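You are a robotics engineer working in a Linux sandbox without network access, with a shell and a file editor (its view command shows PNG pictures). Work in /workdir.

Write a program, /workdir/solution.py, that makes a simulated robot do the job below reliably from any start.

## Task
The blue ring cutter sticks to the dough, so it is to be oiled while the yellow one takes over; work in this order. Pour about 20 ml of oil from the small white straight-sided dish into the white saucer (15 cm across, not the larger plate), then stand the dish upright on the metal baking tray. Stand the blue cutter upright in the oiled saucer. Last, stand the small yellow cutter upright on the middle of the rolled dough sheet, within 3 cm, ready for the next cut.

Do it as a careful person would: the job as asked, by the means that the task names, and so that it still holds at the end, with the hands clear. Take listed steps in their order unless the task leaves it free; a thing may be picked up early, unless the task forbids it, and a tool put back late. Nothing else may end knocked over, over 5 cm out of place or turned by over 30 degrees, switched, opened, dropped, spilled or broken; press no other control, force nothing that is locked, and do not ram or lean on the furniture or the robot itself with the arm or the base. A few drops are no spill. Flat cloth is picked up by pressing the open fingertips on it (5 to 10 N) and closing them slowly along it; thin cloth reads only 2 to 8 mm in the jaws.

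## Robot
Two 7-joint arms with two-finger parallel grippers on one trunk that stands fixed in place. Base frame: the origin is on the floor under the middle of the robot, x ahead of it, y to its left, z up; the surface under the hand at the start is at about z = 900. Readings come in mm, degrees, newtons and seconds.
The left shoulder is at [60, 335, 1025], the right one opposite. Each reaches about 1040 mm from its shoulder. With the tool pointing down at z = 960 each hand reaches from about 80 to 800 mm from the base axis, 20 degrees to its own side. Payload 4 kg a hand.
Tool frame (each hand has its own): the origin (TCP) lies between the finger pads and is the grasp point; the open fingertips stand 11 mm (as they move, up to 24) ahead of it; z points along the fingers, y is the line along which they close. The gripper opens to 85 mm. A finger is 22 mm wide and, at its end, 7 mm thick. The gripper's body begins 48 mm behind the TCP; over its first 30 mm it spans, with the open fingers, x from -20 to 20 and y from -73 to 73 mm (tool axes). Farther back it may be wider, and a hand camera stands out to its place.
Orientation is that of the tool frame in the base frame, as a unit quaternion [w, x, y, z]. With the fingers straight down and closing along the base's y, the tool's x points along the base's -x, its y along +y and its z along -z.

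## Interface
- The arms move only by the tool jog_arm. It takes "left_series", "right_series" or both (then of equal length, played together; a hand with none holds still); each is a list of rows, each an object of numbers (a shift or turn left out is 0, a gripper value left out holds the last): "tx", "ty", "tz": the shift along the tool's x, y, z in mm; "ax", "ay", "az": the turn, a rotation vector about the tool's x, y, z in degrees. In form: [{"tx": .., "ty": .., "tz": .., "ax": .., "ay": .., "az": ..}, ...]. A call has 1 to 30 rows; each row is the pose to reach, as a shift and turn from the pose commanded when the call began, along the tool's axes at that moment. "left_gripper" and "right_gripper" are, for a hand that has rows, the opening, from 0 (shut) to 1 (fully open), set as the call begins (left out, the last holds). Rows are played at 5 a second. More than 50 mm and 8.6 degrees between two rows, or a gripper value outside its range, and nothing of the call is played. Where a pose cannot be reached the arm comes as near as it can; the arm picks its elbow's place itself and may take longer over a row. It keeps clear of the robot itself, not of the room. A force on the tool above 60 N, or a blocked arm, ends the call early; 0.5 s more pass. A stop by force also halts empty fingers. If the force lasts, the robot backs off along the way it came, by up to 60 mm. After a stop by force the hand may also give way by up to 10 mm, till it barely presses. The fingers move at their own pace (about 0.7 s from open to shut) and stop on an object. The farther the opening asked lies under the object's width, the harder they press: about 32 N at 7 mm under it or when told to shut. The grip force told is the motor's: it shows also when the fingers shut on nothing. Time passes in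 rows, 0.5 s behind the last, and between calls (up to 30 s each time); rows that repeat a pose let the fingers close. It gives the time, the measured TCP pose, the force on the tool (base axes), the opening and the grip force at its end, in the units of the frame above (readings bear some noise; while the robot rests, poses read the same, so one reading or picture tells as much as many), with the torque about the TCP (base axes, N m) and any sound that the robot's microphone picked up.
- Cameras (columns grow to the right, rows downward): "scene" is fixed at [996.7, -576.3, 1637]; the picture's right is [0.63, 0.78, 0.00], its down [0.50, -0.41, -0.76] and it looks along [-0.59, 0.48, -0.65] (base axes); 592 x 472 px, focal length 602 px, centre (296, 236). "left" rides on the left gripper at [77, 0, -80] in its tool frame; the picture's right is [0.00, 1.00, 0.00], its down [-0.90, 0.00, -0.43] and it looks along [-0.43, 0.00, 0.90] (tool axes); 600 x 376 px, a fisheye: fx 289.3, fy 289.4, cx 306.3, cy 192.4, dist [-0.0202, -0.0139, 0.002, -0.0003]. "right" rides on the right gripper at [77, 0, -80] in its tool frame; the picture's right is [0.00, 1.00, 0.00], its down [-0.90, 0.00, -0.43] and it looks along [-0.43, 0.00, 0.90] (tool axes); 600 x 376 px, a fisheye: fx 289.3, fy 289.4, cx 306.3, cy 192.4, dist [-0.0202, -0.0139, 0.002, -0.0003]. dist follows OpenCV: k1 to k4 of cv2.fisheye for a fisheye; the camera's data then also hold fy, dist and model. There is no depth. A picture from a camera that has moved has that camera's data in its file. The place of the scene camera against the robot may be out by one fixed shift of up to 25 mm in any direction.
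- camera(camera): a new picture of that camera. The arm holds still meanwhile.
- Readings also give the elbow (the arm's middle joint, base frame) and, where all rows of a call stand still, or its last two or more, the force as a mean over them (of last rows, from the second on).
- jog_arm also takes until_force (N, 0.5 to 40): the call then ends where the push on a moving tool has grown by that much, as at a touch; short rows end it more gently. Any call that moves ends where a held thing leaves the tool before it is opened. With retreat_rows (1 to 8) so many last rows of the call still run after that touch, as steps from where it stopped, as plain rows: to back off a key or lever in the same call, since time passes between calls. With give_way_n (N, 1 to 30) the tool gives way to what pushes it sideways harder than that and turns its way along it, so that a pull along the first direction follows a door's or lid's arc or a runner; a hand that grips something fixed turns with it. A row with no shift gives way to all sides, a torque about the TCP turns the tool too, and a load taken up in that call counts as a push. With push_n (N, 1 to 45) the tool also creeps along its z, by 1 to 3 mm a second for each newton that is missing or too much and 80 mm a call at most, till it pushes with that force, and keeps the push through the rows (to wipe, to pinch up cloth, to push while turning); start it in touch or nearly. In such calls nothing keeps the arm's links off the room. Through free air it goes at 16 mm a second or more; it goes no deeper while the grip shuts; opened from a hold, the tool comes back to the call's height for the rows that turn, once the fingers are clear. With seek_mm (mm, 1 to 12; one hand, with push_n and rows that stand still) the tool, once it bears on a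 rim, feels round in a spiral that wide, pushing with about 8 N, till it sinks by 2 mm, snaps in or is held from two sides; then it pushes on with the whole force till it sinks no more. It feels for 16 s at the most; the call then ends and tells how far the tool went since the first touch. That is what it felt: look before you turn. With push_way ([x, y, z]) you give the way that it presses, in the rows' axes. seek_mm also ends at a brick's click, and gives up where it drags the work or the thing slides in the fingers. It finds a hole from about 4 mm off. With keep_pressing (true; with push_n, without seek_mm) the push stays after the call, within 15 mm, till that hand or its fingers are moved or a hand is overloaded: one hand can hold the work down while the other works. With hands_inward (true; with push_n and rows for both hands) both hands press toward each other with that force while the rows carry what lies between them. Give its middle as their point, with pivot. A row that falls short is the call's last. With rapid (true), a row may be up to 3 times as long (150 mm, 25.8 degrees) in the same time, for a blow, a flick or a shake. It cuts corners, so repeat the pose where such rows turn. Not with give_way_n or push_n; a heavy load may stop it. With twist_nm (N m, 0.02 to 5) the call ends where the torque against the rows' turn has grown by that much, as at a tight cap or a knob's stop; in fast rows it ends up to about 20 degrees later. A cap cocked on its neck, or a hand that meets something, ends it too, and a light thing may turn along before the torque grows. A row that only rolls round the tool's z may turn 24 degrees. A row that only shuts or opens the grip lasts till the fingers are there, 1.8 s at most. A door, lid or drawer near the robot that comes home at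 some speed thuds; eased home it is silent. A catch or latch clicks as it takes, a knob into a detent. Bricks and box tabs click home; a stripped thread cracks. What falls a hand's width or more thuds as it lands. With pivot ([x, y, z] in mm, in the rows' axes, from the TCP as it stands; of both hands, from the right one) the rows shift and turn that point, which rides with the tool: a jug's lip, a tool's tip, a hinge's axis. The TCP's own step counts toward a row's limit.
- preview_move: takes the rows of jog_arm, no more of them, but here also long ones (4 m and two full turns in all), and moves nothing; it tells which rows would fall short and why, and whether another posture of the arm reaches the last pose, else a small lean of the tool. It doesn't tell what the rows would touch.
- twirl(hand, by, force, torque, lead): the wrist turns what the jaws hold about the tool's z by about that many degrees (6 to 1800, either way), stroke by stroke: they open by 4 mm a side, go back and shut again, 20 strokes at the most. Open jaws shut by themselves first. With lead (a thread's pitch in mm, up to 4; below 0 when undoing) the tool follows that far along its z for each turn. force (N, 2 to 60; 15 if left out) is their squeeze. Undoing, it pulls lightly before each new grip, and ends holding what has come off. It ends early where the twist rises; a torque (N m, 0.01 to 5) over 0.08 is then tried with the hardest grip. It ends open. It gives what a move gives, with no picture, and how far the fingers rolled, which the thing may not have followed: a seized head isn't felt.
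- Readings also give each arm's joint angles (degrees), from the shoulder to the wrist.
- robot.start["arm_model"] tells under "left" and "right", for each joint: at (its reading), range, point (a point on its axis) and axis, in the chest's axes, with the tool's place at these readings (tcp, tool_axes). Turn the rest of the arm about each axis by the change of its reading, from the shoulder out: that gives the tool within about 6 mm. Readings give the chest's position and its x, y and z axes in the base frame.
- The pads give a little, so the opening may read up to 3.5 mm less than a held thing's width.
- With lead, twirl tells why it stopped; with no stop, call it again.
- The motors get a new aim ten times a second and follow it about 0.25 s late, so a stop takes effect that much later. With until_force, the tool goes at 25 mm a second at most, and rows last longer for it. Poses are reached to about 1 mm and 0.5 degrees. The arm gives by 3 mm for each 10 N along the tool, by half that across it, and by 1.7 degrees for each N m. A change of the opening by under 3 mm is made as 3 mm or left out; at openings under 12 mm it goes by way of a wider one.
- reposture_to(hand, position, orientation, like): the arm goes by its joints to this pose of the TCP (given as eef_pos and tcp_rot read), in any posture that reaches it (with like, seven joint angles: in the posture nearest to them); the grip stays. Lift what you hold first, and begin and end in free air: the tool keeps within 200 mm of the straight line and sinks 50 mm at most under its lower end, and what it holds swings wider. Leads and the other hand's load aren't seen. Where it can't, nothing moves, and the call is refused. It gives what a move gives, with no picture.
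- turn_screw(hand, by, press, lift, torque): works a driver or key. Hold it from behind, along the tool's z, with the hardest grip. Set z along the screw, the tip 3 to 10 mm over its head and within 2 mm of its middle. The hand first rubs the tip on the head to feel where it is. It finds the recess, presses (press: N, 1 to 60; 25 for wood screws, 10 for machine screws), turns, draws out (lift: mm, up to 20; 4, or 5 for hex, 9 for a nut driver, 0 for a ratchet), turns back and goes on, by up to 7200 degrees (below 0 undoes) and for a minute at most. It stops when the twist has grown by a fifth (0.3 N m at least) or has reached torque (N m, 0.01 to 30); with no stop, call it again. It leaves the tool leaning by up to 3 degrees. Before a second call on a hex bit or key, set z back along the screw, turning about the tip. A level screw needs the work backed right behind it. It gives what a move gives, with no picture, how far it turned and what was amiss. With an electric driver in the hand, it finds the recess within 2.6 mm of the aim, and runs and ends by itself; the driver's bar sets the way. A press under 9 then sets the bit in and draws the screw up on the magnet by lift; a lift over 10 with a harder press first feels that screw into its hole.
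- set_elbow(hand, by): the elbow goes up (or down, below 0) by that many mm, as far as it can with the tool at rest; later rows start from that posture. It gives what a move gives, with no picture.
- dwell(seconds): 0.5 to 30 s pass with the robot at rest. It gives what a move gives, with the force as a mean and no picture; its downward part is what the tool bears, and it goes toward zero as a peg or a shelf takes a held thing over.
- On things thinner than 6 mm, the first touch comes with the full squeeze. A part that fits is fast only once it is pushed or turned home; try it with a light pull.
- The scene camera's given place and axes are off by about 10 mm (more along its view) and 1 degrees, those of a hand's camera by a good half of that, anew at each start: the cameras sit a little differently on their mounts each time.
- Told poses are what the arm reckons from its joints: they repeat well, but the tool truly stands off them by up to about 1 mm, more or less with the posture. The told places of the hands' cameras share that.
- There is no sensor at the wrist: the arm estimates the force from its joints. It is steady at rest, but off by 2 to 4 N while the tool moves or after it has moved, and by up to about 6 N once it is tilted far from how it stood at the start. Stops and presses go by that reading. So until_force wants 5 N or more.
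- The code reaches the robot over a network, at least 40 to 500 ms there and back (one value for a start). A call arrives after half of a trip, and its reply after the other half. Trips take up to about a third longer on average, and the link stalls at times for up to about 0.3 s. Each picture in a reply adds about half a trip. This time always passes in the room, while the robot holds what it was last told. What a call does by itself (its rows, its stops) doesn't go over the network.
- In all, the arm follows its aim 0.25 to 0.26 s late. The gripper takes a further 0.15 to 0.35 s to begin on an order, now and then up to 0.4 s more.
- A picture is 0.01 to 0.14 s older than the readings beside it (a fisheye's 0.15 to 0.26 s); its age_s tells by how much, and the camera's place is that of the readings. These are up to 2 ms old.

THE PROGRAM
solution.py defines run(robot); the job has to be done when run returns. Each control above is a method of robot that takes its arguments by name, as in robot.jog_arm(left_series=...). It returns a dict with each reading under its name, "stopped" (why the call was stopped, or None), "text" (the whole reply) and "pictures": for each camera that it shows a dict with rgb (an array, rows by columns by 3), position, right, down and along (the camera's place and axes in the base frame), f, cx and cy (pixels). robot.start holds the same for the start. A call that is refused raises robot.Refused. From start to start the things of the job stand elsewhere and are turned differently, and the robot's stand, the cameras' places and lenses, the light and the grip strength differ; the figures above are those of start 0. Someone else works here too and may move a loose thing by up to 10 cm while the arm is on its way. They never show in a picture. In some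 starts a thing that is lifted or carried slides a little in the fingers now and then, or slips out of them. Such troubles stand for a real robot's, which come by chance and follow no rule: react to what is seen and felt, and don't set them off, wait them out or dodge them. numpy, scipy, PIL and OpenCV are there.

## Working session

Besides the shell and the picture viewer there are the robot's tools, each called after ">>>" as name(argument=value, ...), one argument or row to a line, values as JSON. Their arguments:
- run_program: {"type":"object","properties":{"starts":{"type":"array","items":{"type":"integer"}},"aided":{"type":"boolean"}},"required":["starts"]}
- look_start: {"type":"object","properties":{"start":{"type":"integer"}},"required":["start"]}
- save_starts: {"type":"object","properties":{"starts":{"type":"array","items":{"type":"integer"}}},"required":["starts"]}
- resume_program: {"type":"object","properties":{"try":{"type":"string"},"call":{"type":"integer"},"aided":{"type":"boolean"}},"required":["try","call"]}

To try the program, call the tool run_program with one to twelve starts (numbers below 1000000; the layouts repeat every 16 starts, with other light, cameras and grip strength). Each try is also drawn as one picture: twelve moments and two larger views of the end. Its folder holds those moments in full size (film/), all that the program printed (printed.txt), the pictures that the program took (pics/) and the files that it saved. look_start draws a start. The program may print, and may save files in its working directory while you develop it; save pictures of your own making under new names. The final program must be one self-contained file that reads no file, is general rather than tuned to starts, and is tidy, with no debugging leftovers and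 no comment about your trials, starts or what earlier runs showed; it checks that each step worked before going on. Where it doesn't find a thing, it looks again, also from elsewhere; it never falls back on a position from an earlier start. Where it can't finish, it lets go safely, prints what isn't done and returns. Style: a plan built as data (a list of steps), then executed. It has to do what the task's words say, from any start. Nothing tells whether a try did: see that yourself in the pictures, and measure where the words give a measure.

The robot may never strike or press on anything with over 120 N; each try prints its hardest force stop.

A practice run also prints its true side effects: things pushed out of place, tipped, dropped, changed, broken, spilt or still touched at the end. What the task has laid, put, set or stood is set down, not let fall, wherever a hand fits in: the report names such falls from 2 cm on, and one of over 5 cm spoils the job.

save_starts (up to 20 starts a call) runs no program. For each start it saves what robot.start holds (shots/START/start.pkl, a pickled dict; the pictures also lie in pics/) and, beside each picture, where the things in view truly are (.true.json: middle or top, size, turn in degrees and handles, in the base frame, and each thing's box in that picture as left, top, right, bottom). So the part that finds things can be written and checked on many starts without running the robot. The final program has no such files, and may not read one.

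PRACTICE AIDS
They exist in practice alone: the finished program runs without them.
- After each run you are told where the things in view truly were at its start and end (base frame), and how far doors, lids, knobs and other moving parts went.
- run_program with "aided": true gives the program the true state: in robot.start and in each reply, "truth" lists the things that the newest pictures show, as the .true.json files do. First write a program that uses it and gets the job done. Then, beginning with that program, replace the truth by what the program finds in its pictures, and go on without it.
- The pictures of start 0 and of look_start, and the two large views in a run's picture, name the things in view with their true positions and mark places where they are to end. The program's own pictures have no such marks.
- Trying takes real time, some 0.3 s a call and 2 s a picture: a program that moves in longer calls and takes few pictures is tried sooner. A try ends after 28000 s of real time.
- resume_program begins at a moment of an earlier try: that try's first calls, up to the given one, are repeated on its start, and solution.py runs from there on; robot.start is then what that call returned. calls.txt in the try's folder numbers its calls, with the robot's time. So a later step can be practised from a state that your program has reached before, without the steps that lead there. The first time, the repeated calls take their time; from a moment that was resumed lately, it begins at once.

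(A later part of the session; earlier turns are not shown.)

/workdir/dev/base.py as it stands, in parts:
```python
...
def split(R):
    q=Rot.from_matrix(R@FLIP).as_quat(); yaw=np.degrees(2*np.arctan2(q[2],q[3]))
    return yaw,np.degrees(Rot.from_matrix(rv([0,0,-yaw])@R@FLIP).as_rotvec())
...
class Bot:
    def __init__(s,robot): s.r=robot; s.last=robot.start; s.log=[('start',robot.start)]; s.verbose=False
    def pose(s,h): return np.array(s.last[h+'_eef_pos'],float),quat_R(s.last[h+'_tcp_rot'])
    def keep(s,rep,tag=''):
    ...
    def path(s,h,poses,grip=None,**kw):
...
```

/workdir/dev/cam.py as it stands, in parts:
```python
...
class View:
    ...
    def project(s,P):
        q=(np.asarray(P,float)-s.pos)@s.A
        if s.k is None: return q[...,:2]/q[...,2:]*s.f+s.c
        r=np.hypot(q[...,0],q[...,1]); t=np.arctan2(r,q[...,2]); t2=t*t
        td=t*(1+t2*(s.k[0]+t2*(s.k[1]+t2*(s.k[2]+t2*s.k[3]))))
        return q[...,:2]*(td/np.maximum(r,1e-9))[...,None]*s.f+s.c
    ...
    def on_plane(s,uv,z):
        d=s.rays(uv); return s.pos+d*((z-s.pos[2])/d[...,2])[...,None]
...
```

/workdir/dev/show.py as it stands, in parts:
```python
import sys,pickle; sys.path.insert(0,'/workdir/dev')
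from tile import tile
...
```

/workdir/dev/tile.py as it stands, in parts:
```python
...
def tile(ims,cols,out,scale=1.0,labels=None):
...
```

>>> run_program(
  starts=[0,2],
  aided=true,
)

```text
start 0: the program ran to its end; ended at 143 s after 90 calls; force stops 0; side effects: none; picture: runs/006_start0/film.png
truly, at the start (base frame, mm): oil dish middle [386.0, 60.0, 923.0], turned -172.0 degrees; saucer middle [459.0, -92.0, 910.0], turned 2.0 degrees; baking tray middle [455.0, 320.0, 909.0], turned -90.0 degrees; round dough cutter middle [702.0, -82.0, 925.0], turned -83.0 degrees; small dough cutter middle [382.0, -464.0, 917.0], turned -57.0 degrees; dough sheet middle [789.0, -116.0, 904.0]; dough scrap middle [652.0, -195.0, 904.0]; dough round middle [674.0, -154.0, 906.0]
truly, at the end (base frame, mm): oil dish middle [386.0, 60.0, 923.0], turned -172.0 degrees; saucer middle [459.0, -92.0, 910.0], turned 2.0 degrees; baking tray middle [455.0, 320.0, 909.0], turned -90.0 degrees; round dough cutter middle [702.0, -82.0, 925.0], turned -83.0 degrees; small dough cutter middle [382.0, -464.0, 917.0], turned -57.0 degrees; dough sheet middle [789.0, -116.0, 904.0]; large dough cutter middle [660.0, -700.0, 917.0], turned -40.0 degrees
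0.5, 97.8, -3.2, 53.2, 37.3] model [98. 54. 45.] t 97.5
right go [342.6  44.  995.6] err [-0.2  0.   0.5] 0.36 q [55.0, 16.5, -5.3, 98.8, 14.0, 53.6, -46.5] model [ 98.  54. -45.] t 100.2
right go [ 366.1   76.5 1005.1] err [-0.3  0.5 -0.2] 0.13 q [56.0, 29.0, 5.1, 75.5, -2.5, 75.6, -90.8] model [ 75.  76. -93.] t 103.4
right go [ 386.3   58.4 1017.5] err [-0.1 -0.8  0.6] 0.15 q [49.2, 22.4, 10.5, 85.8, -18.7, 65.7, -112.6] model [  85.   65. -117.] t 106.1
right go [ 386.2   57.6 1020. ] err [ 0.4  0.1 -0.1] 0.13 q [49.2, 22.3, 10.5, 85.6, -18.6, 66.0, -112.7] model [  85.   65. -117.] t 107.4
right go [ 385.  -461.7 1003. ] err [-0.9  0.1 -0.8] 0.13 q [10.0, 5.7, 49.7, 113.1, -21.7, 61.6, -92.7] model [ 112.   59. -100.] t 111.0
right go [ 378.1 -435.4  989.6] err [ 0.6 -0.2  0.3] 0.31 q [14.7, 8.3, 38.1, 110.2, -5.7, 63.7, -56.7] model [110.  63. -64.] t 114.2
right go [ 329.4 -442.4  970.6] err [ 0.2  0.  -0.2] 0.36 q [23.2, -17.8, 34.0, 139.8, 27.6, 32.8, -31.1] model [139.  29.  -0.] t 117.7
right go [ 359.1 -481.7  989.6] err [-0.2  0.5 -0.7] 0.36 q [88.0, -25.7, 94.2, 111.0, 27.4, 69.5, 34.3] model [110.  63.  64.] t 121.2
right go [ 382.5 -467.7 1003. ] err [-0.  -0.2  0.7] 0.52 q [99.5, -30.8, 83.0, 113.5, 46.4, 78.7, 66.1] model [112.  59. 100.] t 124.3
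right go [ 382.5 -467.9 1020. ] err [-0.3  0.  -0.2] 0.36 q [98.3, -30.1, 81.1, 111.4, 45.1, 81.1, 67.9] model [110.  62. 101.] t 125.4
right go [ 676.8 -128.   993.3] err [ 0.8  0.1 -0. ] 0.21 q [162.7, -52.6, 114.1, 63.3, 38.1, 70.9, 25.3] model [62. 66. 55.] t 128.8
right go [ 642.8 -105.   983.2] err [-0.6 -0.6  0. ] 0.3 q [168.8, -33.5, 133.3, 92.4, 42.7, 38.2, -30.9] model [91. 32. -0.] t 131.3
right go [652.4 -65.2 993.3] err [-2.1 -9.8 -2.2] 9.89 q [175.3, -60.3, 93.2, 72.3, 82.5, 90.9, -76.1] model [ 62.  66. -55.] t 133.4
right go [ 650.3  -75.  1020. ] err [  0.7  -1.  -19. ] 0.54 q [175.3, -58.7, 94.3, 71.5, 80.9, 90.2, -75.6] model [ 67.  62. -45.] t 134.4
right go [ 677.4 -149.1 1109. ] err [ 0.4 -0.3 -0. ] 0.19 q [154.3, -55.0, 77.8, 79.6, 81.2, 80.8, -44.6] model [78. 45. -0.] t 136.6
right go [ 644.9 -158.7 1085.7] err [ 0.1  0.3 -0.2] 0.24 q [144.6, -54.9, 75.5, 101.2, 90.7, 70.5, -60.5] model [100.  21.  -0.] t 138.0
right go [ 645.  -158.4 1085.5] err [ 0.1 -0.1  0. ] 0.0 q [144.6, -54.9, 75.5, 101.1, 90.7, 70.6, -60.5] model [99. 21. -0.] t 139.1
right go [ 330. -560. 1180.] err [ 0.5 -1.4  0.1] 0.36 q [73.7, -36.2, 59.5, 85.5, 40.4, 104.0, -44.2] model [84. 87. -0.] t 142.7

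start 2: the program ran to its end; ended at 170 s after 88 calls; force stops 0; side effects: none; picture: runs/006_start2/film.png
truly, at the start (base frame, mm): oil dish middle [290.0, 58.0, 923.0], turned -171.0 degrees; saucer middle [360.0, -148.0, 910.0], turned 177.0 degrees; baking tray middle [316.0, 360.0, 909.0], turned -89.0 degrees; round dough cutter middle [602.0, -82.0, 925.0], turned -83.0 degrees; small dough cutter middle [308.0, -438.0, 917.0], turned -128.0 degrees; dough sheet middle [689.0, -116.0, 904.0]; dough scrap middle [552.0, -195.0, 904.0]; dough round middle [584.0, -214.0, 905.0]; dough round middle [574.0, -154.0, 906.0]; silicone baking mat middle [750.0, -100.0, 900.0], its own corners [[499.0, 250.0, 900.0], [499.0, -450.0, 900.0], [1002.0, -450.0, 900.0], [1002.0, 250.0, 900.0]], 99% lying open
truly, at the end (base frame, mm): oil dish middle [290.0, 58.0, 923.0], turned -171.0 degrees; saucer middle [360.0, -148.0, 910.0], turned 177.0 degrees; baking tray middle [316.0, 360.0, 909.0], turned -89.0 degrees; round dough cutter middle [602.0, -82.0, 925.0], turned -83.0 degrees; small dough cutter middle [308.0, -438.0, 917.0], turned -128.0 degrees; dough sheet middle [689.0, -116.0, 904.0]; large dough cutter middle [560.0, -700.0, 917.0], turned -40.0 degrees
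. 71. 93.] t 112.7
right go [289.6  11.7 995.6] err [-0.7 -0.1  0.4] 0.19 q [43.1, 9.5, -6.5, 108.2, -11.0, 51.2, 46.0] model [108.  52.  47.] t 116.7
right go [249.7  35.2 995.6] err [ 0.2 -0.4 -0.9] 0.1 q [66.8, 9.5, -3.2, 108.2, 13.1, 51.5, -47.5] model [108.  52. -47.] t 120.2
right go [ 267.7   71.1 1005.1] err [0.1 0.2 0.4] 0.23 q [68.2, 21.5, 8.4, 87.4, -3.4, 71.5, -89.7] model [ 87.  71. -93.] t 124.1
right go [ 290.5   56.5 1017.5] err [0.2 0.5 0.3] 0.18 q [61.3, 15.3, 14.2, 96.4, -19.1, 62.9, -110.3] model [  96.   62. -115.] t 127.4
right go [ 290.7   57.  1020. ] err [-0.2  0.  -0.2] 0.0 q [61.3, 15.2, 14.3, 96.1, -19.0, 63.2, -110.4] model [  95.   62. -115.] t 129.2
right go [ 311.  -435.8 1003. ] err [-1.8 -0.4 -0.7] 0.4 q [32.1, -16.0, 58.8, 123.9, 0.1, 57.4, -116.8] model [122.  60. -96.] t 132.9
right go [ 304.6 -409.3  989.6] err [ 0.4  0.3 -0.1] 0.42 q [54.2, -10.4, 64.1, 121.8, 10.6, 63.5, -78.4] model [121.  62. -66.] t 136.9
skip small dough cutter 0 25 -0.53884798446677
right go [ 284.9 -455.3  989.6] err [-0.7 -0.5  0.1] 0.26 q [80.1, -45.4, 62.3, 122.1, 39.4, 84.5, 5.5] model [121.  62.  66.] t 142.1
right go [ 308.4 -441.7 1003. ] err [ 0.4  0.2 -0. ] 0.19 q [102.4, -47.6, 58.1, 123.5, 48.6, 99.1, 40.2] model [122.  60.  96.] t 145.9
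right go [ 308.8 -441.5 1020. ] err [-0.3  0.4  0.4] 0.0 q [101.5, -46.6, 56.2, 121.0, 47.1, 101.0, 41.8] model [120.  64.  97.] t 147.7
right go [ 579.7 -129.4  993.3] err [ 0.2 -0.2  0.4] 0.2 q [150.3, -53.5, 93.4, 85.6, 49.7, 70.1, 10.5] model [84. 57. 61.] t 151.1
right go [ 544.4 -108.6  983.2] err [-0.3 -0.5  0.3] 0.39 q [152.3, -31.6, 108.1, 109.5, 57.7, 40.7, -47.6] model [108.  26.  -0.] t 154.2
right go [551.4 -68.2 993.3] err [ 0.4  0.3 -0.1] 0.29 q [175.2, -47.9, 101.7, 85.8, 67.2, 84.3, -91.8] model [ 84.  57. -61.] t 157.4
right go [ 551.8  -67.9 1020. ] err [ 0.1 -0.2  0.3] 0.2 q [175.1, -47.0, 99.3, 82.8, 66.5, 87.8, -89.6] model [ 81.  62. -59.] t 159.2
right go [ 578.9 -153.8 1109. ] err [ 0.  -0.1  0.6] 0.18 q [143.0, -46.6, 73.2, 96.7, 71.9, 75.4, -52.5] model [95. 41.  0.] t 161.9
right go [ 546.9 -164.8 1085.7] err [-0.1  1.1 -1. ] 0.11 q [133.3, -46.4, 68.1, 116.1, 83.4, 65.1, -68.3] model [115.  18.   0.] t 164.1
right go [ 546.8 -163.7 1084.7] err [ 0.  -0.1  0.1] 0.2 q [133.3, -46.4, 68.1, 116.1, 83.4, 65.1, -68.3] model [115.  18.  -0.] t 165.9
right go [ 330. -560. 1180.] err [-1.6  0.8  0.4] 0.37 q [73.2, -36.0, 58.7, 86.0, 40.4, 104.1, -45.2] model [84. 87. -0.] t 169.6
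```

```bash
cd /workdir; cat > /tmp/a.py <<'E'
import sys; sys.path.insert(0,'dev')
from cam import *; from tile import tile; import pickle
L=pickle.load(open('runs/006_start0/log.pkl','rb'))
T={t['name']:t for t in L[0][1]['truth']}
ims=[];lab=[]
for t,r in L:
    if '|' in t:
        n,h,k=t.split('|')
        if 'cutter' in n or (n=='oil dish' and h=='left' and k in '02') or (n=='saucer' and h=='left' and k in '25'):
            v=View(r['pictures'][h]); u=v.project(T[n]['centre']).astype(int); s=75 if 'cutter' in n else 125
            im=cv2.getRectSubPix(v.rgb,(2*s,2*s),tuple(map(float,u))); ims.append(cv2.resize(im,(450,450),interpolation=cv2.INTER_CUBIC)[...,::-1]); lab.append(t)
tile(ims,4,'/tmp/t.png',1,lab)
E
python3 /tmp/a.py
```

```text
(no output)
```

View /tmp/t.png

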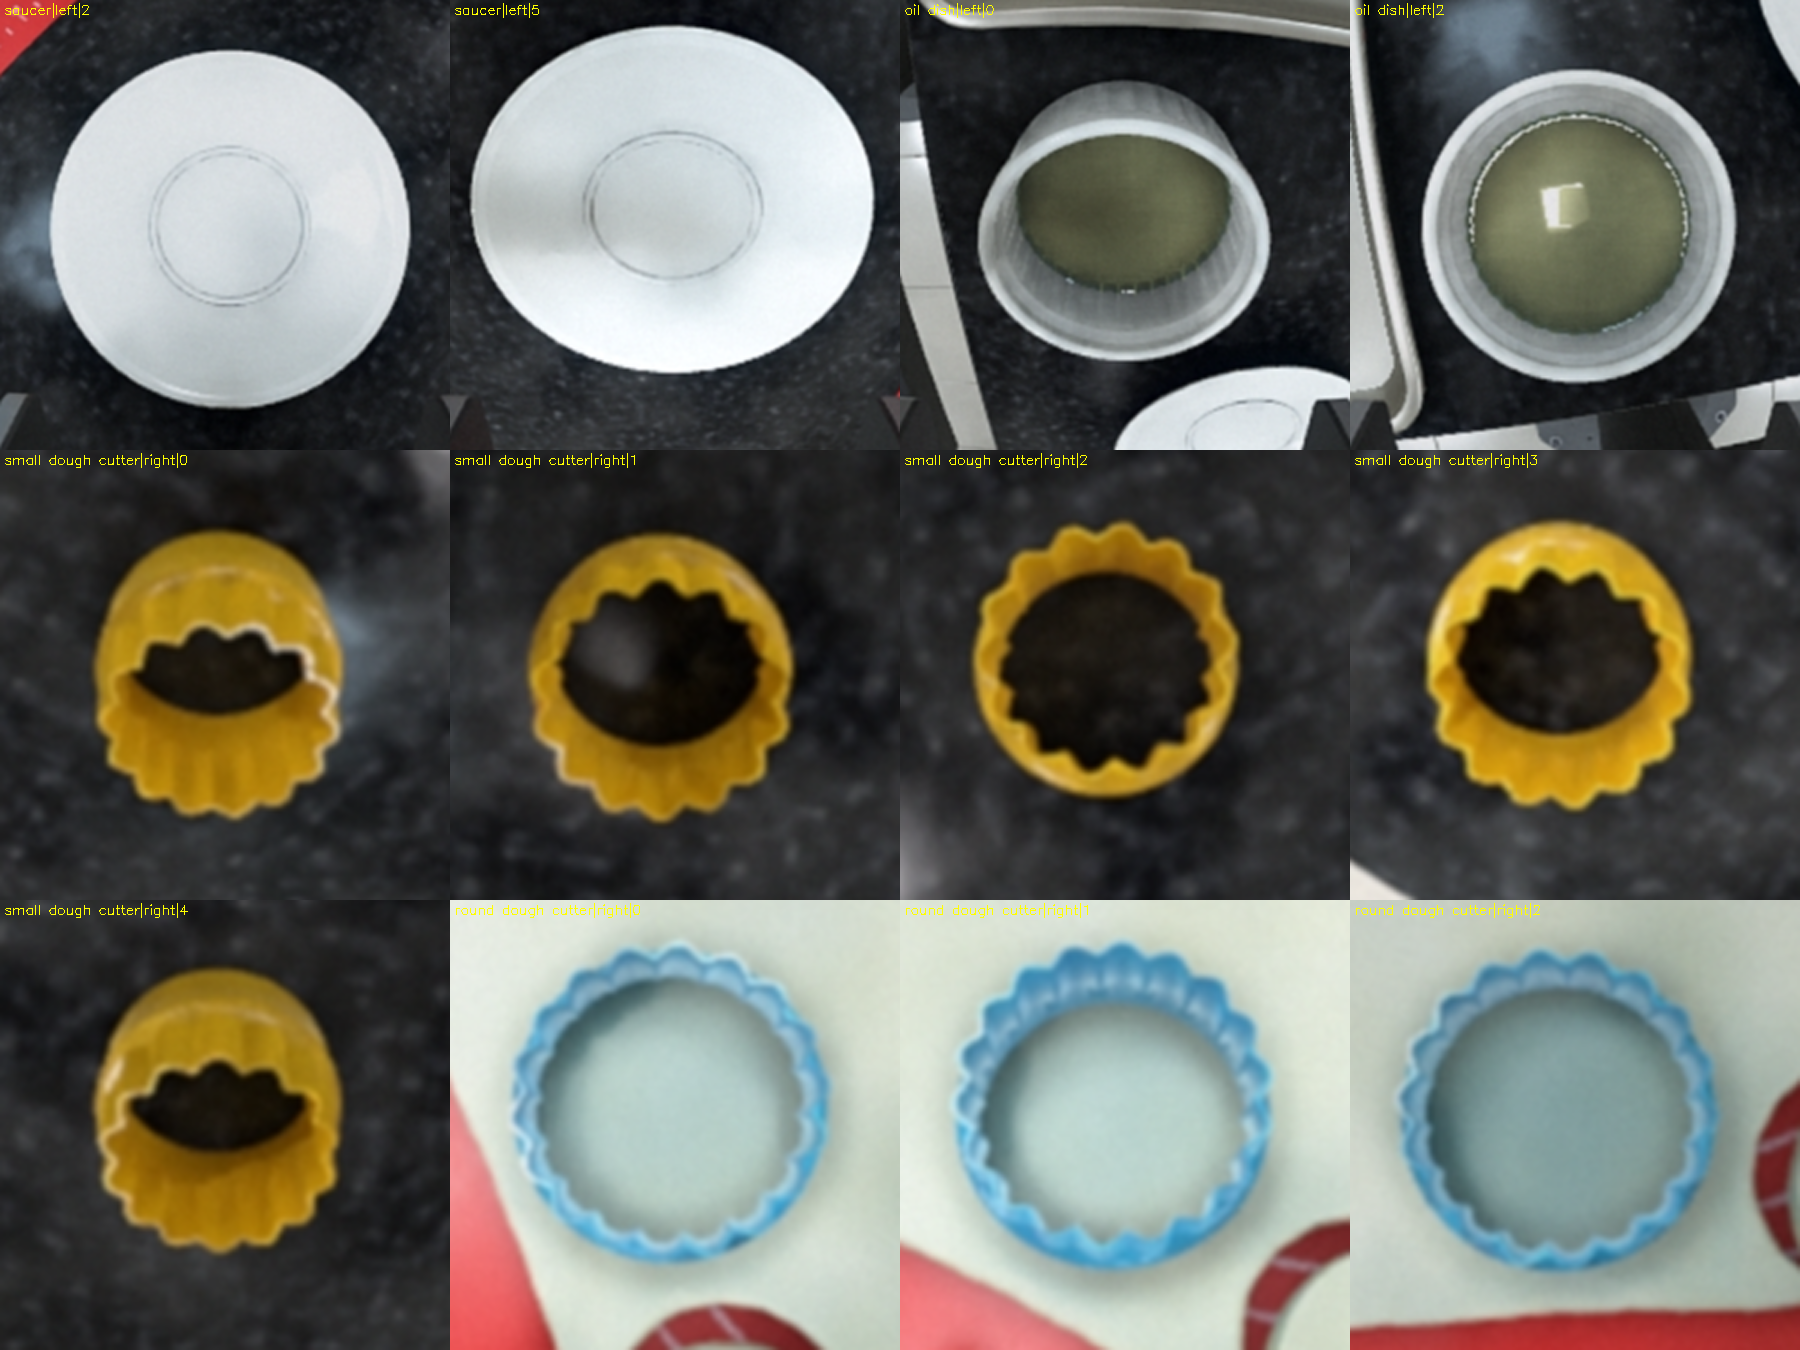

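```bash
cd /workdir; cat > dev/fit.py <<'E'
import numpy as np, cv2, pickle
from scipy.optimize import least_squares
from scipy.spatial.transform import Rotation as Rot
from scipy.ndimage import map_coordinates, gaussian_filter1d
from cam import View
import copy
def rv(v): return Rot.from_rotvec(np.radians(np.asarray(v,float))).as_matrix()
def shifted(v,e):
    w=copy.copy(v); w.pos=v.pos+v.A@e[:3]; w.A=v.A@rv(e[3:6]); return w
def feat(v,kind):
    r,g,b=np.moveaxis(v.rgb.astype(np.float32),2,0)
    return {'white':np.minimum(np.minimum(r,g),b),'blue':np.minimum(g,b)-r,'yellow':np.minimum(r,g)-b}[kind]
def rings(prof,N=72):
    a=np.arange(N)*2*np.pi/N
    return np.array([np.stack([r*np.cos(a),r*np.sin(a),np.full(N,z)],-1) for r,z in prof])
def edges(v,img,prof,foot,M=np.eye(3),w=6,inner=False,N=72):
    P=rings(prof,N); uv=v.project(foot+P@M.T)
    t=np.roll(uv,-1,1)-np.roll(uv,1,1); n=np.stack([t[...,1],-t[...,0]],-1); n/=np.linalg.norm(n,axis=-1,keepdims=True)
    n*=np.sign(((uv-uv.mean(1,keepdims=True))*n).sum((1,2)))[:,None,None]
    uv=uv.reshape(-1,2); n=n.reshape(-1,2); idx=np.arange(len(uv))
    keep=((uv@n.T).max(0)-(uv*n).sum(1))<0.05
    uv,n,idx=uv[keep],n[keep],idx[keep]
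    if inner: n=-n
    s=np.arange(-w,w+.01,.25); q=uv[:,None]+s[None,:,None]*n[:,None]
    val=map_coordinates(img,[q[...,1],q[...,0]],order=1,cval=np.nan)
    d=-gaussian_filter1d(val,3,axis=1,order=1,mode='nearest')*4
    ok=np.isfinite(d).all(1); d=np.nan_to_num(d)
    k=d[:,1:-1].argmax(1)+1; i=np.arange(len(k)); a,b,c=d[i,k-1],d[i,k],d[i,k+1]
    off=s[k]+.25*np.clip((a-c)/(2*(a-2*b+c)-1e-9),-1,1)
    ok&=(b>5)&(k>1)&(k<len(s)-2)
    return idx[ok],(uv+off[:,None]*n)[ok],n[ok],b[ok]
def load(run):
    L=pickle.load(open(f'/workdir/runs/{run}/log.pkl','rb')); T={}
    for t,r in L:
        for x in r.get('truth',[]): T.setdefault(x['name'],x)
    return L,T
def foot(T,n): return np.array([*T[n]['centre'][:2],T[n]['foot_top_z'][0]])
def calib(L,T,h,verbose=True):
    vs=[View(r['pictures'][h]) for t,r in L if t.startswith(f'saucer|{h}')]
    x=np.r_[np.zeros(6),foot(T,'saucer'),75,0]
    for w in (14,6,3):
        obs=[edges(shifted(v,x),feat(v,'white'),[(x[9],19)],x[6:9],w=w) for v in vs]
        def res(x): 
            P=rings([(x[9],19)]).reshape(-1,3)+x[6:9]
            return np.concatenate([((shifted(v,x).project(P[i])-e)*n).sum(1)+x[10] for v,(i,e,n,_) in zip(vs,obs)]+[x[:3]/4,x[3:6]/.5])
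        s=least_squares(res,x,loss='soft_l1',f_scale=.5); x=s.x
    if verbose: print(h,len(vs),'cam',np.round(x[:6],2),'foot-true',np.round(x[6:9]-foot(T,'saucer'),2),'R,bias',np.round(x[9:],2),'rms',np.round(np.std(s.fun),3))
    return x
if __name__=='__main__':
    for run in ('006_start0','006_start2'):
        L,T=load(run)
        for h in ('left','right'): calib(L,T,h)
E
cd dev; python3 fit.py
```

```text
left 6 cam [ 0.6   1.12  2.07 -0.13 -0.18 -0.34] foot-true [-1.33 -0.09  0.1 ] R,bias [75.22  0.26] rms 0.403
right 6 cam [-0.83  3.77  0.6   0.42  0.83  0.92] foot-true [1.05 0.89 2.64] R,bias [76.37 -0.76] rms 0.34
left 6 cam [-3.34  0.15 10.23 -0.   -1.11 -0.51] foot-true [ 1.18  2.32 -0.03] R,bias [73.39  1.62] rms 0.364
right 6 cam [-2.6   3.6  -0.3   0.04  0.74  1.09] foot-true [ 0.4  -1.8   1.58] R,bias [74.57 -0.21] rms 0.359
```

```bash
cd /workdir/dev; cat > /tmp/a.py <<'E'
import sys; sys.path.insert(0,'/workdir/dev')
from fit import *
out=np.full((800,1500,3),255,np.uint8)
row=0
for run in ('006_start0','006_start2'):
  L,T=load(run)
  for h in ('left','right'):
    x=calib(L,T,h)
    vs=[shifted(View(r['pictures'][h]),x) for t,r in L if t.startswith(f'saucer|{h}')]
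    y0=100+200*row; row+=1; cv2.line(out,(0,y0),(1500,y0),(0,0,0))
    for k,v in enumerate(vs):
        i,e,n,st=edges(v,feat(v,'white'),[(x[9],19)],x[6:9],w=3,N=360)
        P=v.on_plane(e-n*x[10]*-1,x[8]+19)-x[6:9]; a=(np.degrees(np.arctan2(P[:,1],P[:,0]))-T['saucer']['yaw'])%360; r=np.hypot(P[:,0],P[:,1])-x[9]
        A=np.c_[np.ones(len(a)),np.cos(np.radians(a)),np.sin(np.radians(a)),np.cos(np.radians(2*a)),np.sin(np.radians(2*a))]
        print('   ',k,np.round(np.linalg.lstsq(A,r,rcond=None)[0],2),int(np.median(st)))
        col=[(255,0,0),(0,160,0),(0,0,255),(200,200,0),(200,0,200),(0,180,220)][k]
        for aa,rr in zip(a,r): cv2.circle(out,(int(aa*4),int(y0-rr*60)),1,col,-1)
cv2.imwrite('/tmp/t.png',out)
E
python3 /tmp/a.py
```

```text
left 6 cam [ 0.6   1.12  2.07 -0.13 -0.18 -0.34] foot-true [-1.33 -0.09  0.1 ] R,bias [75.22  0.26] rms 0.403
    0 [ 0.55  0.2  -0.04 -0.05 -0.43] 81
    1 [ 0.39 -0.15 -0.28 -0.07 -0.35] 80
    2 [ 0.32 -0.25  0.16 -0.04 -0.3 ] 75
    3 [ 0.41  0.37  0.19 -0.13 -0.35] 77
    4 [ 0.39 -0.08 -0.31  0.01 -0.24] 66
    5 [ 0.44  0.06 -0.17 -0.13 -0.14] 82
right 6 cam [-0.83  3.77  0.6   0.42  0.83  0.92] foot-true [1.05 0.89 2.64] R,bias [76.37 -0.76] rms 0.34
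    0 [-1.22 -0.1  -0.43 -0.09 -0.31] 57
    1 [-1.27 -0.02 -0.01 -0.16 -0.31] 58
    2 [-1.21 -0.3   0.1  -0.06 -0.29] 62
    3 [-1.35  0.13  0.03 -0.12 -0.35] 60
    4 [-1.3  -0.18  0.16 -0.06 -0.21] 57
    5 [-1.25 -0.44 -0.01 -0.21 -0.15] 60
left 6 cam [-3.34  0.15 10.23 -0.   -1.11 -0.51] foot-true [ 1.18  2.32 -0.03] R,bias [73.39  1.62] rms 0.364
    0 [ 2.68 -0.59 -0.06  0.02 -0.37] 81
    1 [ 2.54  0.04 -0.03 -0.11 -0.31] 87
    2 [ 2.57 -0.15  0.27 -0.07 -0.34] 88
    3 [ 2.58 -0.04  0.16 -0.12 -0.32] 84
    4 [ 2.62  0.27  0.45 -0.06 -0.2 ] 82
    5 [ 2.71 -0.02  1.1  -0.34 -0.08] 79
right 6 cam [-2.6   3.6  -0.3   0.04  0.74  1.09] foot-true [ 0.4  -1.8   1.58] R,bias [74.57 -0.21] rms 0.359
    0 [-0.48  0.11  0.2  -0.1  -0.36] 73
    1 [-0.39  0.05 -0.09 -0.14 -0.31] 78
    2 [-0.25  0.08 -0.01 -0.11 -0.29] 81
    3 [-0.33 -0.09 -0.01 -0.1  -0.32] 82
    4 [-0.32  0.09  0.04 -0.09 -0.27] 80
    5 [-0.34  0.1   0.03 -0.12 -0.1 ] 80
```

View /tmp/t.png

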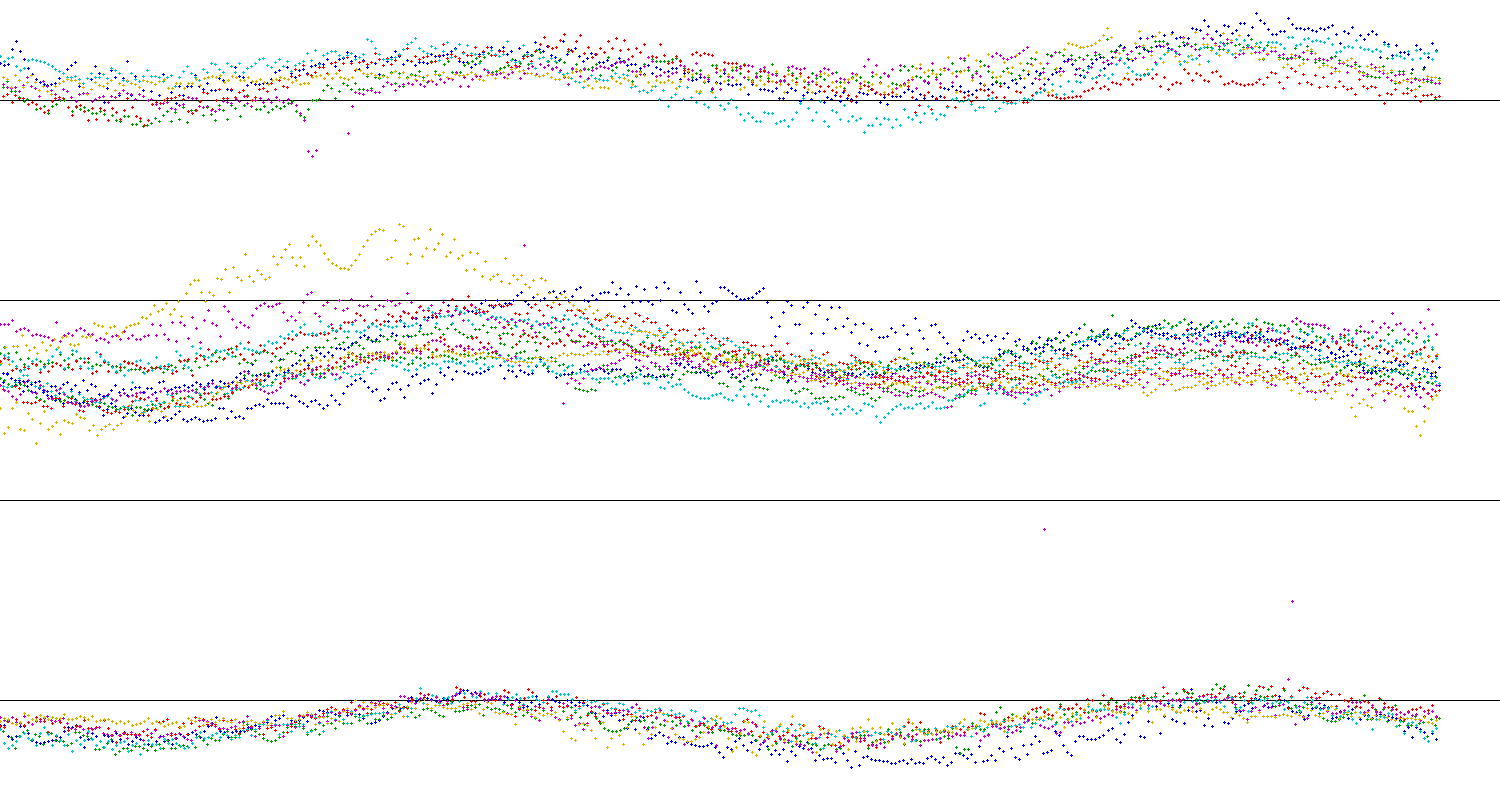

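```bash
cd /workdir/dev; cat > shapes.py <<'E'
from fit import *
runs=('006_start0','006_start2')
S={'saucer':([(74.6,19)],'white'),'oil dish':([(44.5,44),(40,3)],'white'),'inner':([(40,45)],'white'),
   'small dough cutter':([(21.5,33.5),(23.5,17),(21.5,0.5)],'yellow'),'round dough cutter':([(28.5,33.5),(30.5,17),(28.5,.5)],'blue')}
names=list(S); shape0=np.concatenate([np.ravel(S[n][0]) for n in names]); ofs=np.cumsum([0]+[2*len(S[n][0]) for n in names])
data=[]; feet=[]; fi={}
for ri,run in enumerate(runs):
    L,T=load(run)
    for n in names:
        if n!='inner': fi[ri,n]=len(feet); feet.append(foot(T,n))
    fi[ri,'inner']=fi[ri,'oil dish']
    for t,r in L:
        if '|' in t and t.split('|')[0] in S:
            n,h,k=t.split('|'); v=View(r['pictures'][h])
            for m in ([n,'inner'] if n=='oil dish' else [n]): data.append((ri,m,2*ri+(h=='right'),v,feat(v,S[m][1])))
feet=np.array(feet)
cams=[]
for run in runs:
    L,T=load(run)
    for h in ('left','right'): cams.append(calib(L,T,h,False)[:6])
x=np.r_[np.ravel(cams),shape0,np.zeros(2*len(feet))]
def un(x): return x[:24].reshape(4,6),{n:x[24+ofs[i]:24+ofs[i+1]].reshape(-1,2) for i,n in enumerate(names)},feet+np.c_[x[24+ofs[-1]:].reshape(-1,2),np.zeros(len(feet))]
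for w in (8,4,3,3):
    c,sh,f=un(x)
    obs=[edges(shifted(v,c[ci]),im,sh[n],f[fi[ri,n]],w=w,inner=n=='inner') for ri,n,ci,v,im in data]
    def res(x):
        c,sh,f=un(x); o=[]
        for (ri,n,ci,v,im),(i,e,nn,st) in zip(data,obs):
            o.append(((shifted(v,c[ci]).project(rings(sh[n]).reshape(-1,3)[i]+f[fi[ri,n]])-e)*nn).sum(1)*np.clip(st/30,0,1))
        pri=(x[24:24+ofs[-1]]-shape0)/1.; pri[1]*=20
        return np.concatenate(o+[c[:,:3].ravel()/4,c[:,3:].ravel()/.5,pri,x[24+ofs[-1]:]/.3])
    s=least_squares(res,x,loss='soft_l1',f_scale=.5,max_nfev=15); x=s.x
c,sh,f=un(x); print(np.round(c,2)); print({k:np.round(v,2).tolist() for k,v in sh.items()}); print(np.round(f-feet,1)); print(np.std(s.fun))
pickle.dump((c,sh,f,fi),open('shapes.pkl','wb'))
E
time python3 shapes.py
```

```text
[[ -4.64  10.59 -74.06  -0.36   0.65   0.57]
 [  0.28  13.35 -71.87   0.28   0.31   2.7 ]
 [-10.11  10.01 -65.8   -0.12  -0.09  -0.4 ]
 [ -3.02  13.55 -80.46  -0.37   0.69   0.22]]
{'saucer': [[103.39, 19.59]], 'oil dish': [[67.21, 51.76], [62.61, -9.41]], 'inner': [[60.0, 52.84]], 'small dough cutter': [[31.18, 38.96], [35.05, 17.28], [34.74, -3.72]], 'round dough cutter': [[40.74, 42.08], [44.03, 18.0], [28.5, 0.5]]}
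[[ 0.2  0.5  0. ]
 [ 0.   0.5  0. ]
 [ 0.9  1.4  0. ]
 [ 1.2  1.5  0. ]
 [ 1.1  0.2  0. ]
 [ 1.1  0.   0. ]
 [ 0.3 -1.9  0. ]
 [ 1.7 -1.8  0. ]]
1.4257131981042295
real	0m26.267s
user	0m27.630s
sys	0m0.385s
```

```bash
cd /workdir/dev; python3 - <<'E'
s=open('shapes.py').read()
s=s.replace("pri[1]*=20","pri[:2]*=300")
s=s.replace("o.append(((shifted(v,c[ci]).project(rings(sh[n]).reshape(-1,3)[i]+f[fi[ri,n]])-e)*nn).sum(1)*np.clip(st/30,0,1))","r=((shifted(v,c[ci]).project(rings(sh[n]).reshape(-1,3)[i]+f[fi[ri,n]])-e)*nn).sum(1); o.append(np.clip(st/30,0,1)*r/(1+(r/.7)**2)**.3*(1 if n in ('saucer','oil dish') else .3))")
s=s.replace("loss='soft_l1',f_scale=.5,","").replace("(74.6,19)","(74.8,19.3)").replace("(8,4,3,3)","(10,6,4,3,3)")
s=s.replace("cams.append(calib(L,T,h,False)[:6])","cams.append(calib(L,T,h,False)[:6]*[1,1,.7,1,1,1])")
open('shapes.py','w').write(s)
E
time python3 shapes.py; cat > /tmp/a.py <<'E'
import sys; sys.path.insert(0,'/workdir/dev')
from fit import *; from tile import tile
c,sh,f,fi=pickle.load(open('/workdir/dev/shapes.pkl','rb'))
L,T=load('006_start0'); ims=[]
for t,r in L:
    if t in ('oil dish|left|0','oil dish|left|1','oil dish|left|2','small dough cutter|right|0'):
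        n,h,k=t.split('|'); v=shifted(View(r['pictures'][h]),c[int(h=='right')]); ft=f[fi[0,n]]
        u=v.project(ft+[0,0,25]); s=100 if 'dish' in n else 60; K=450/s
        im=cv2.resize(cv2.getRectSubPix(v.rgb,(2*s,2*s),tuple(map(float,u))),(900,900),interpolation=cv2.INTER_CUBIC)[...,::-1].copy()
        for m in ([n,'inner'] if 'dish' in n else [n]):
            for q in v.project(rings(sh[m]).reshape(-1,3)+ft): cv2.circle(im,tuple(np.round((q-u)*K+449.5).astype(int)),1,(0,0,255),-1)
        ims.append(im)
tile(ims,2,'/tmp/t.png',.8)
E
python3 /tmp/a.py
```

```text
[[-1.27  0.47  3.95 -0.23  0.17  0.48]
 [ 1.16  1.92  7.5   0.28  0.49 -0.18]
 [-4.85 -3.96  5.37 -1.32 -0.49 -0.67]
 [-2.33  3.36 -0.36  0.04  0.76  0.63]]
{'saucer': [[74.8, 19.3]], 'oil dish': [[45.02, 44.77], [42.97, 1.99]], 'inner': [[40.55, 44.95]], 'small dough cutter': [[20.58, 33.3], [23.31, 17.0], [21.48, 0.54]], 'round dough cutter': [[27.94, 33.44], [29.92, 17.0], [28.5, 0.5]]}
[[-0.5  0.2  0. ]
 [-1.1 -0.2  0. ]
 [ 0.2  0.4  0. ]
 [ 0.1  0.   0. ]
 [ 0.6 -1.5  0. ]
 [ 0.6 -1.6  0. ]
 [ 0.  -0.3  0. ]
 [ 0.1 -0.1  0. ]]
0.4903655786718523
real	0m56.699s
user	0m59.319s
sys	0m0.410s
```

View /tmp/t.png

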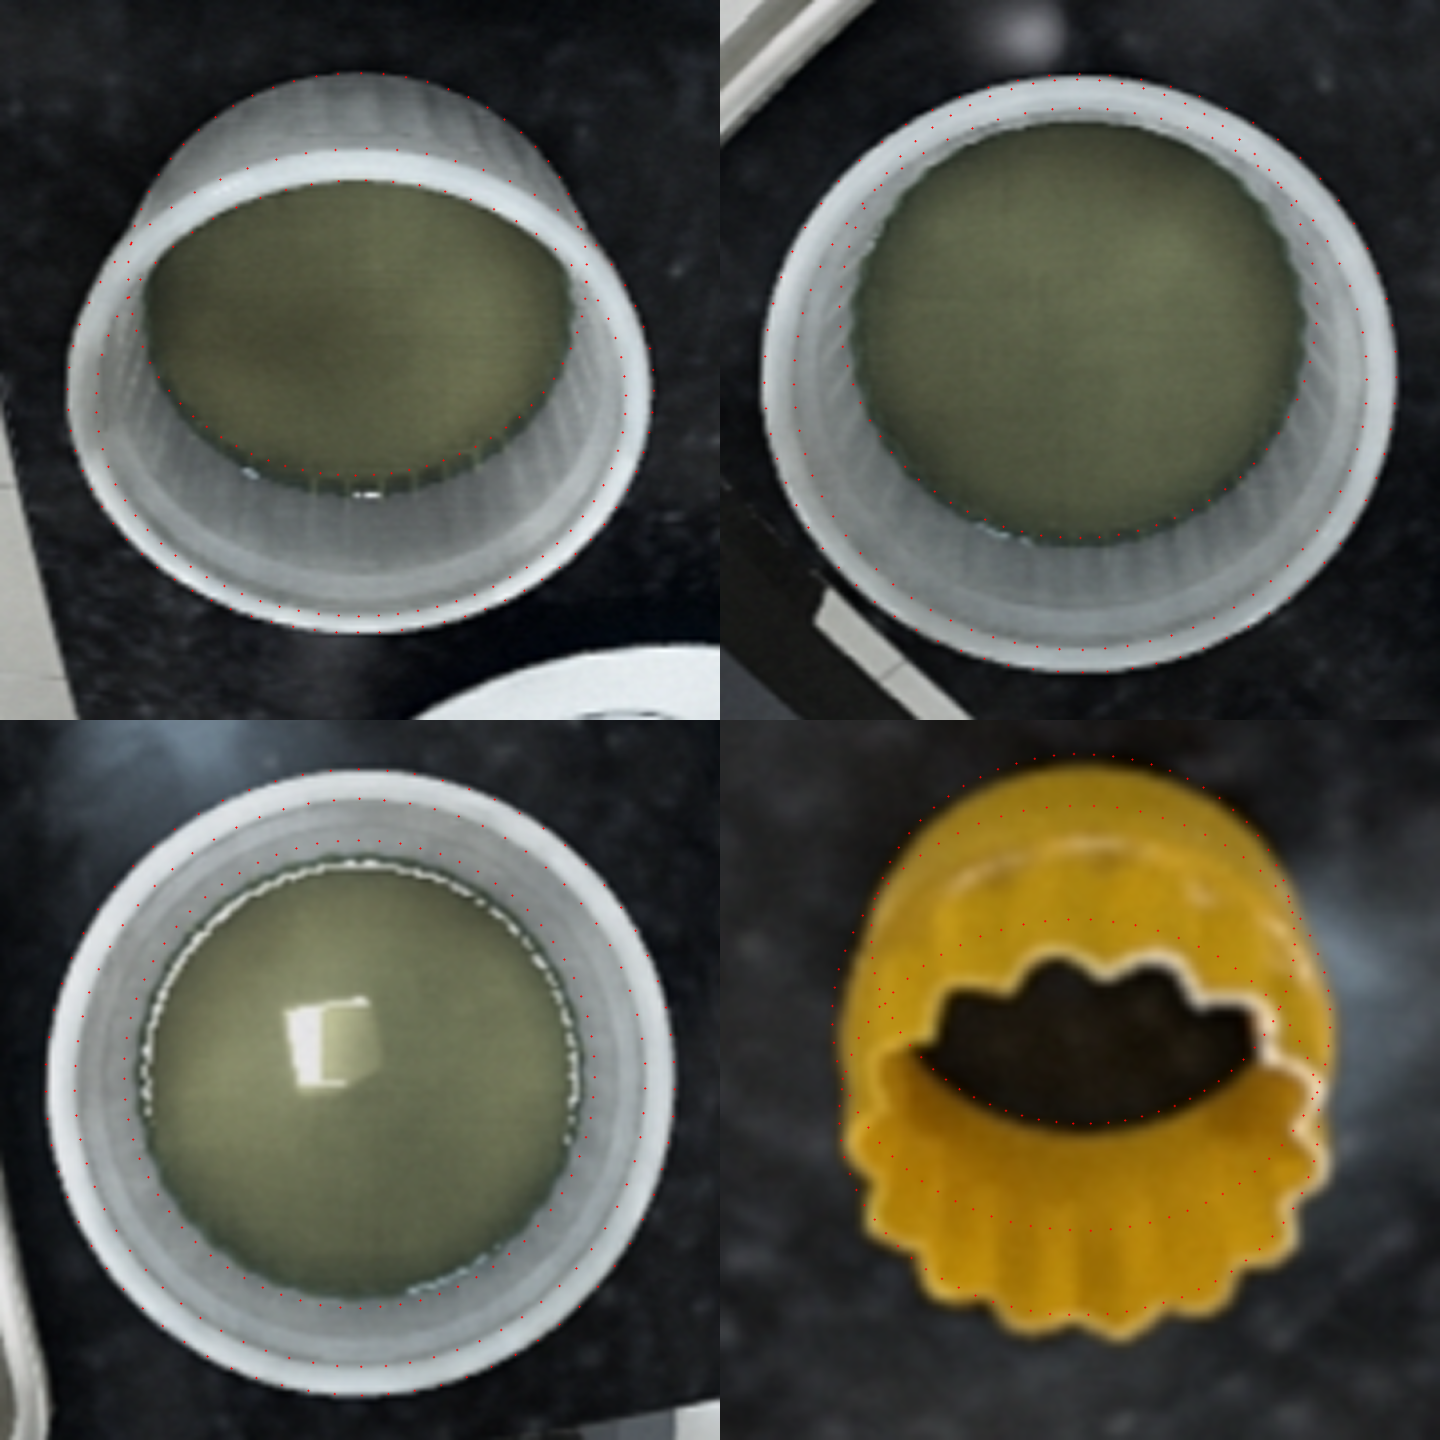

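```bash
cd /workdir/dev; cat > inhand.py <<'E'
from fit import *
OUT=[(45.,44.8),(43.,2.)]; INN=[(40.55,45.)]
def quat_R(q): return Rot.from_quat([q[1],q[2],q[3],q[0]]).as_matrix()
def fit_dish(v,ft,M,ws=(10,6,3,3),free=5):
    img=feat(v,'white'); x=np.zeros(5)
    def pose(x): return ft+M@x[:3]+M@[0,0,35]-M@rv([x[3],x[4],0])@[0,0,35],M@rv([x[3],x[4],0])
    for w in ws:
        f,A=pose(x); obs=[(rings(p,120).reshape(-1,3),)+edges(v,img,p,f,A,w,inn,120) for p,inn in ((OUT,0),(INN,1))]
        def res(x):
            f,A=pose(x); r=np.concatenate([((v.project(f+P[i]@A.T)-e)*n).sum(1) for P,i,e,n,s in obs]); s=np.concatenate([o[4] for o in obs])
            return np.r_[np.clip(s/25,0,1)*r/(1+(r/(w/5))**2)**.35,x[:3]/8,x[3:]/(4 if free==5 else .01)]
        s=least_squares(res,x); x=s.x
    return *pose(x),np.std(s.fun),len(s.fun)
def frames(run,cam,h='left'):
    L,T=load(run); out=[]
    for t,r in L:
        if h in r['pictures'] and (t in('closed','lifted','over','after') or t[:1]=='L'):
            v=shifted(View(r['pictures'][h]),cam); p=np.array(r[h+'_eef_pos']); R=quat_R(r[h+'_tcp_rot'])
            if not out: rel=(np.array([0,45,42.]),rv([3.7,0,0])@np.diag([1.,-1,-1]))
            f,M,rms,n=fit_dish(v,p+R@rel[0],R@rel[1]); rel=(R.T@(f-p),R.T@M)
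            tr={x['name']:x for x in r['truth']}.get('oil dish')
            print(t,'centre',np.round(f+23*M[:,2],1),tr['centre'],'tilt',np.round(np.degrees(np.arccos(M[2,2])),1),tr['tilt'],'rel',np.round(rel[0],1),np.round(np.degrees(rel[1][:2,2]),1),round(rms,2),n)
            out.append((t,v,f,M))
    return out
if __name__=='__main__':
    from tile import tile
    c=pickle.load(open('shapes.pkl','rb'))[0][0]
    F=frames('005_start0',c); pickle.dump(F,open('F5.pkl','wb')); ims=[]
    for t,v,f,M in F:
        if t in ('over','L20','L43','L55'):
            u=np.array([405,230.]); s=110; K=450/s
            im=cv2.resize(cv2.getRectSubPix(v.rgb,(2*s,2*s),tuple(u)),(900,900),interpolation=cv2.INTER_CUBIC)[...,::-1].copy()
            for q in v.project(rings(OUT+INN).reshape(-1,3)@M.T+f): cv2.circle(im,tuple(np.round((q-u)*K+449.5).astype(int)),1,(0,0,255),-1)
            ims.append(im)
    tile(ims,2,'/tmp/t.png',.8)
E
python3 inhand.py
```

```text
Traceback (most recent call last):
  File "/workdir/dev/inhand.py", line 28, in <module>
    F=frames('005_start0',c); pickle.dump(F,open('F5.pkl','wb')); ims=[]
  File "/workdir/dev/inhand.py", line 18, in frames
    v=shifted(View(r['pictures'][h]),cam); p=np.array(r[h+'_eef_pos']); R=quat_R(r[h+'_tcp_rot'])
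                                                      ~^^^^^^^^^^^^^^
KeyError: 'left_eef_pos'
```

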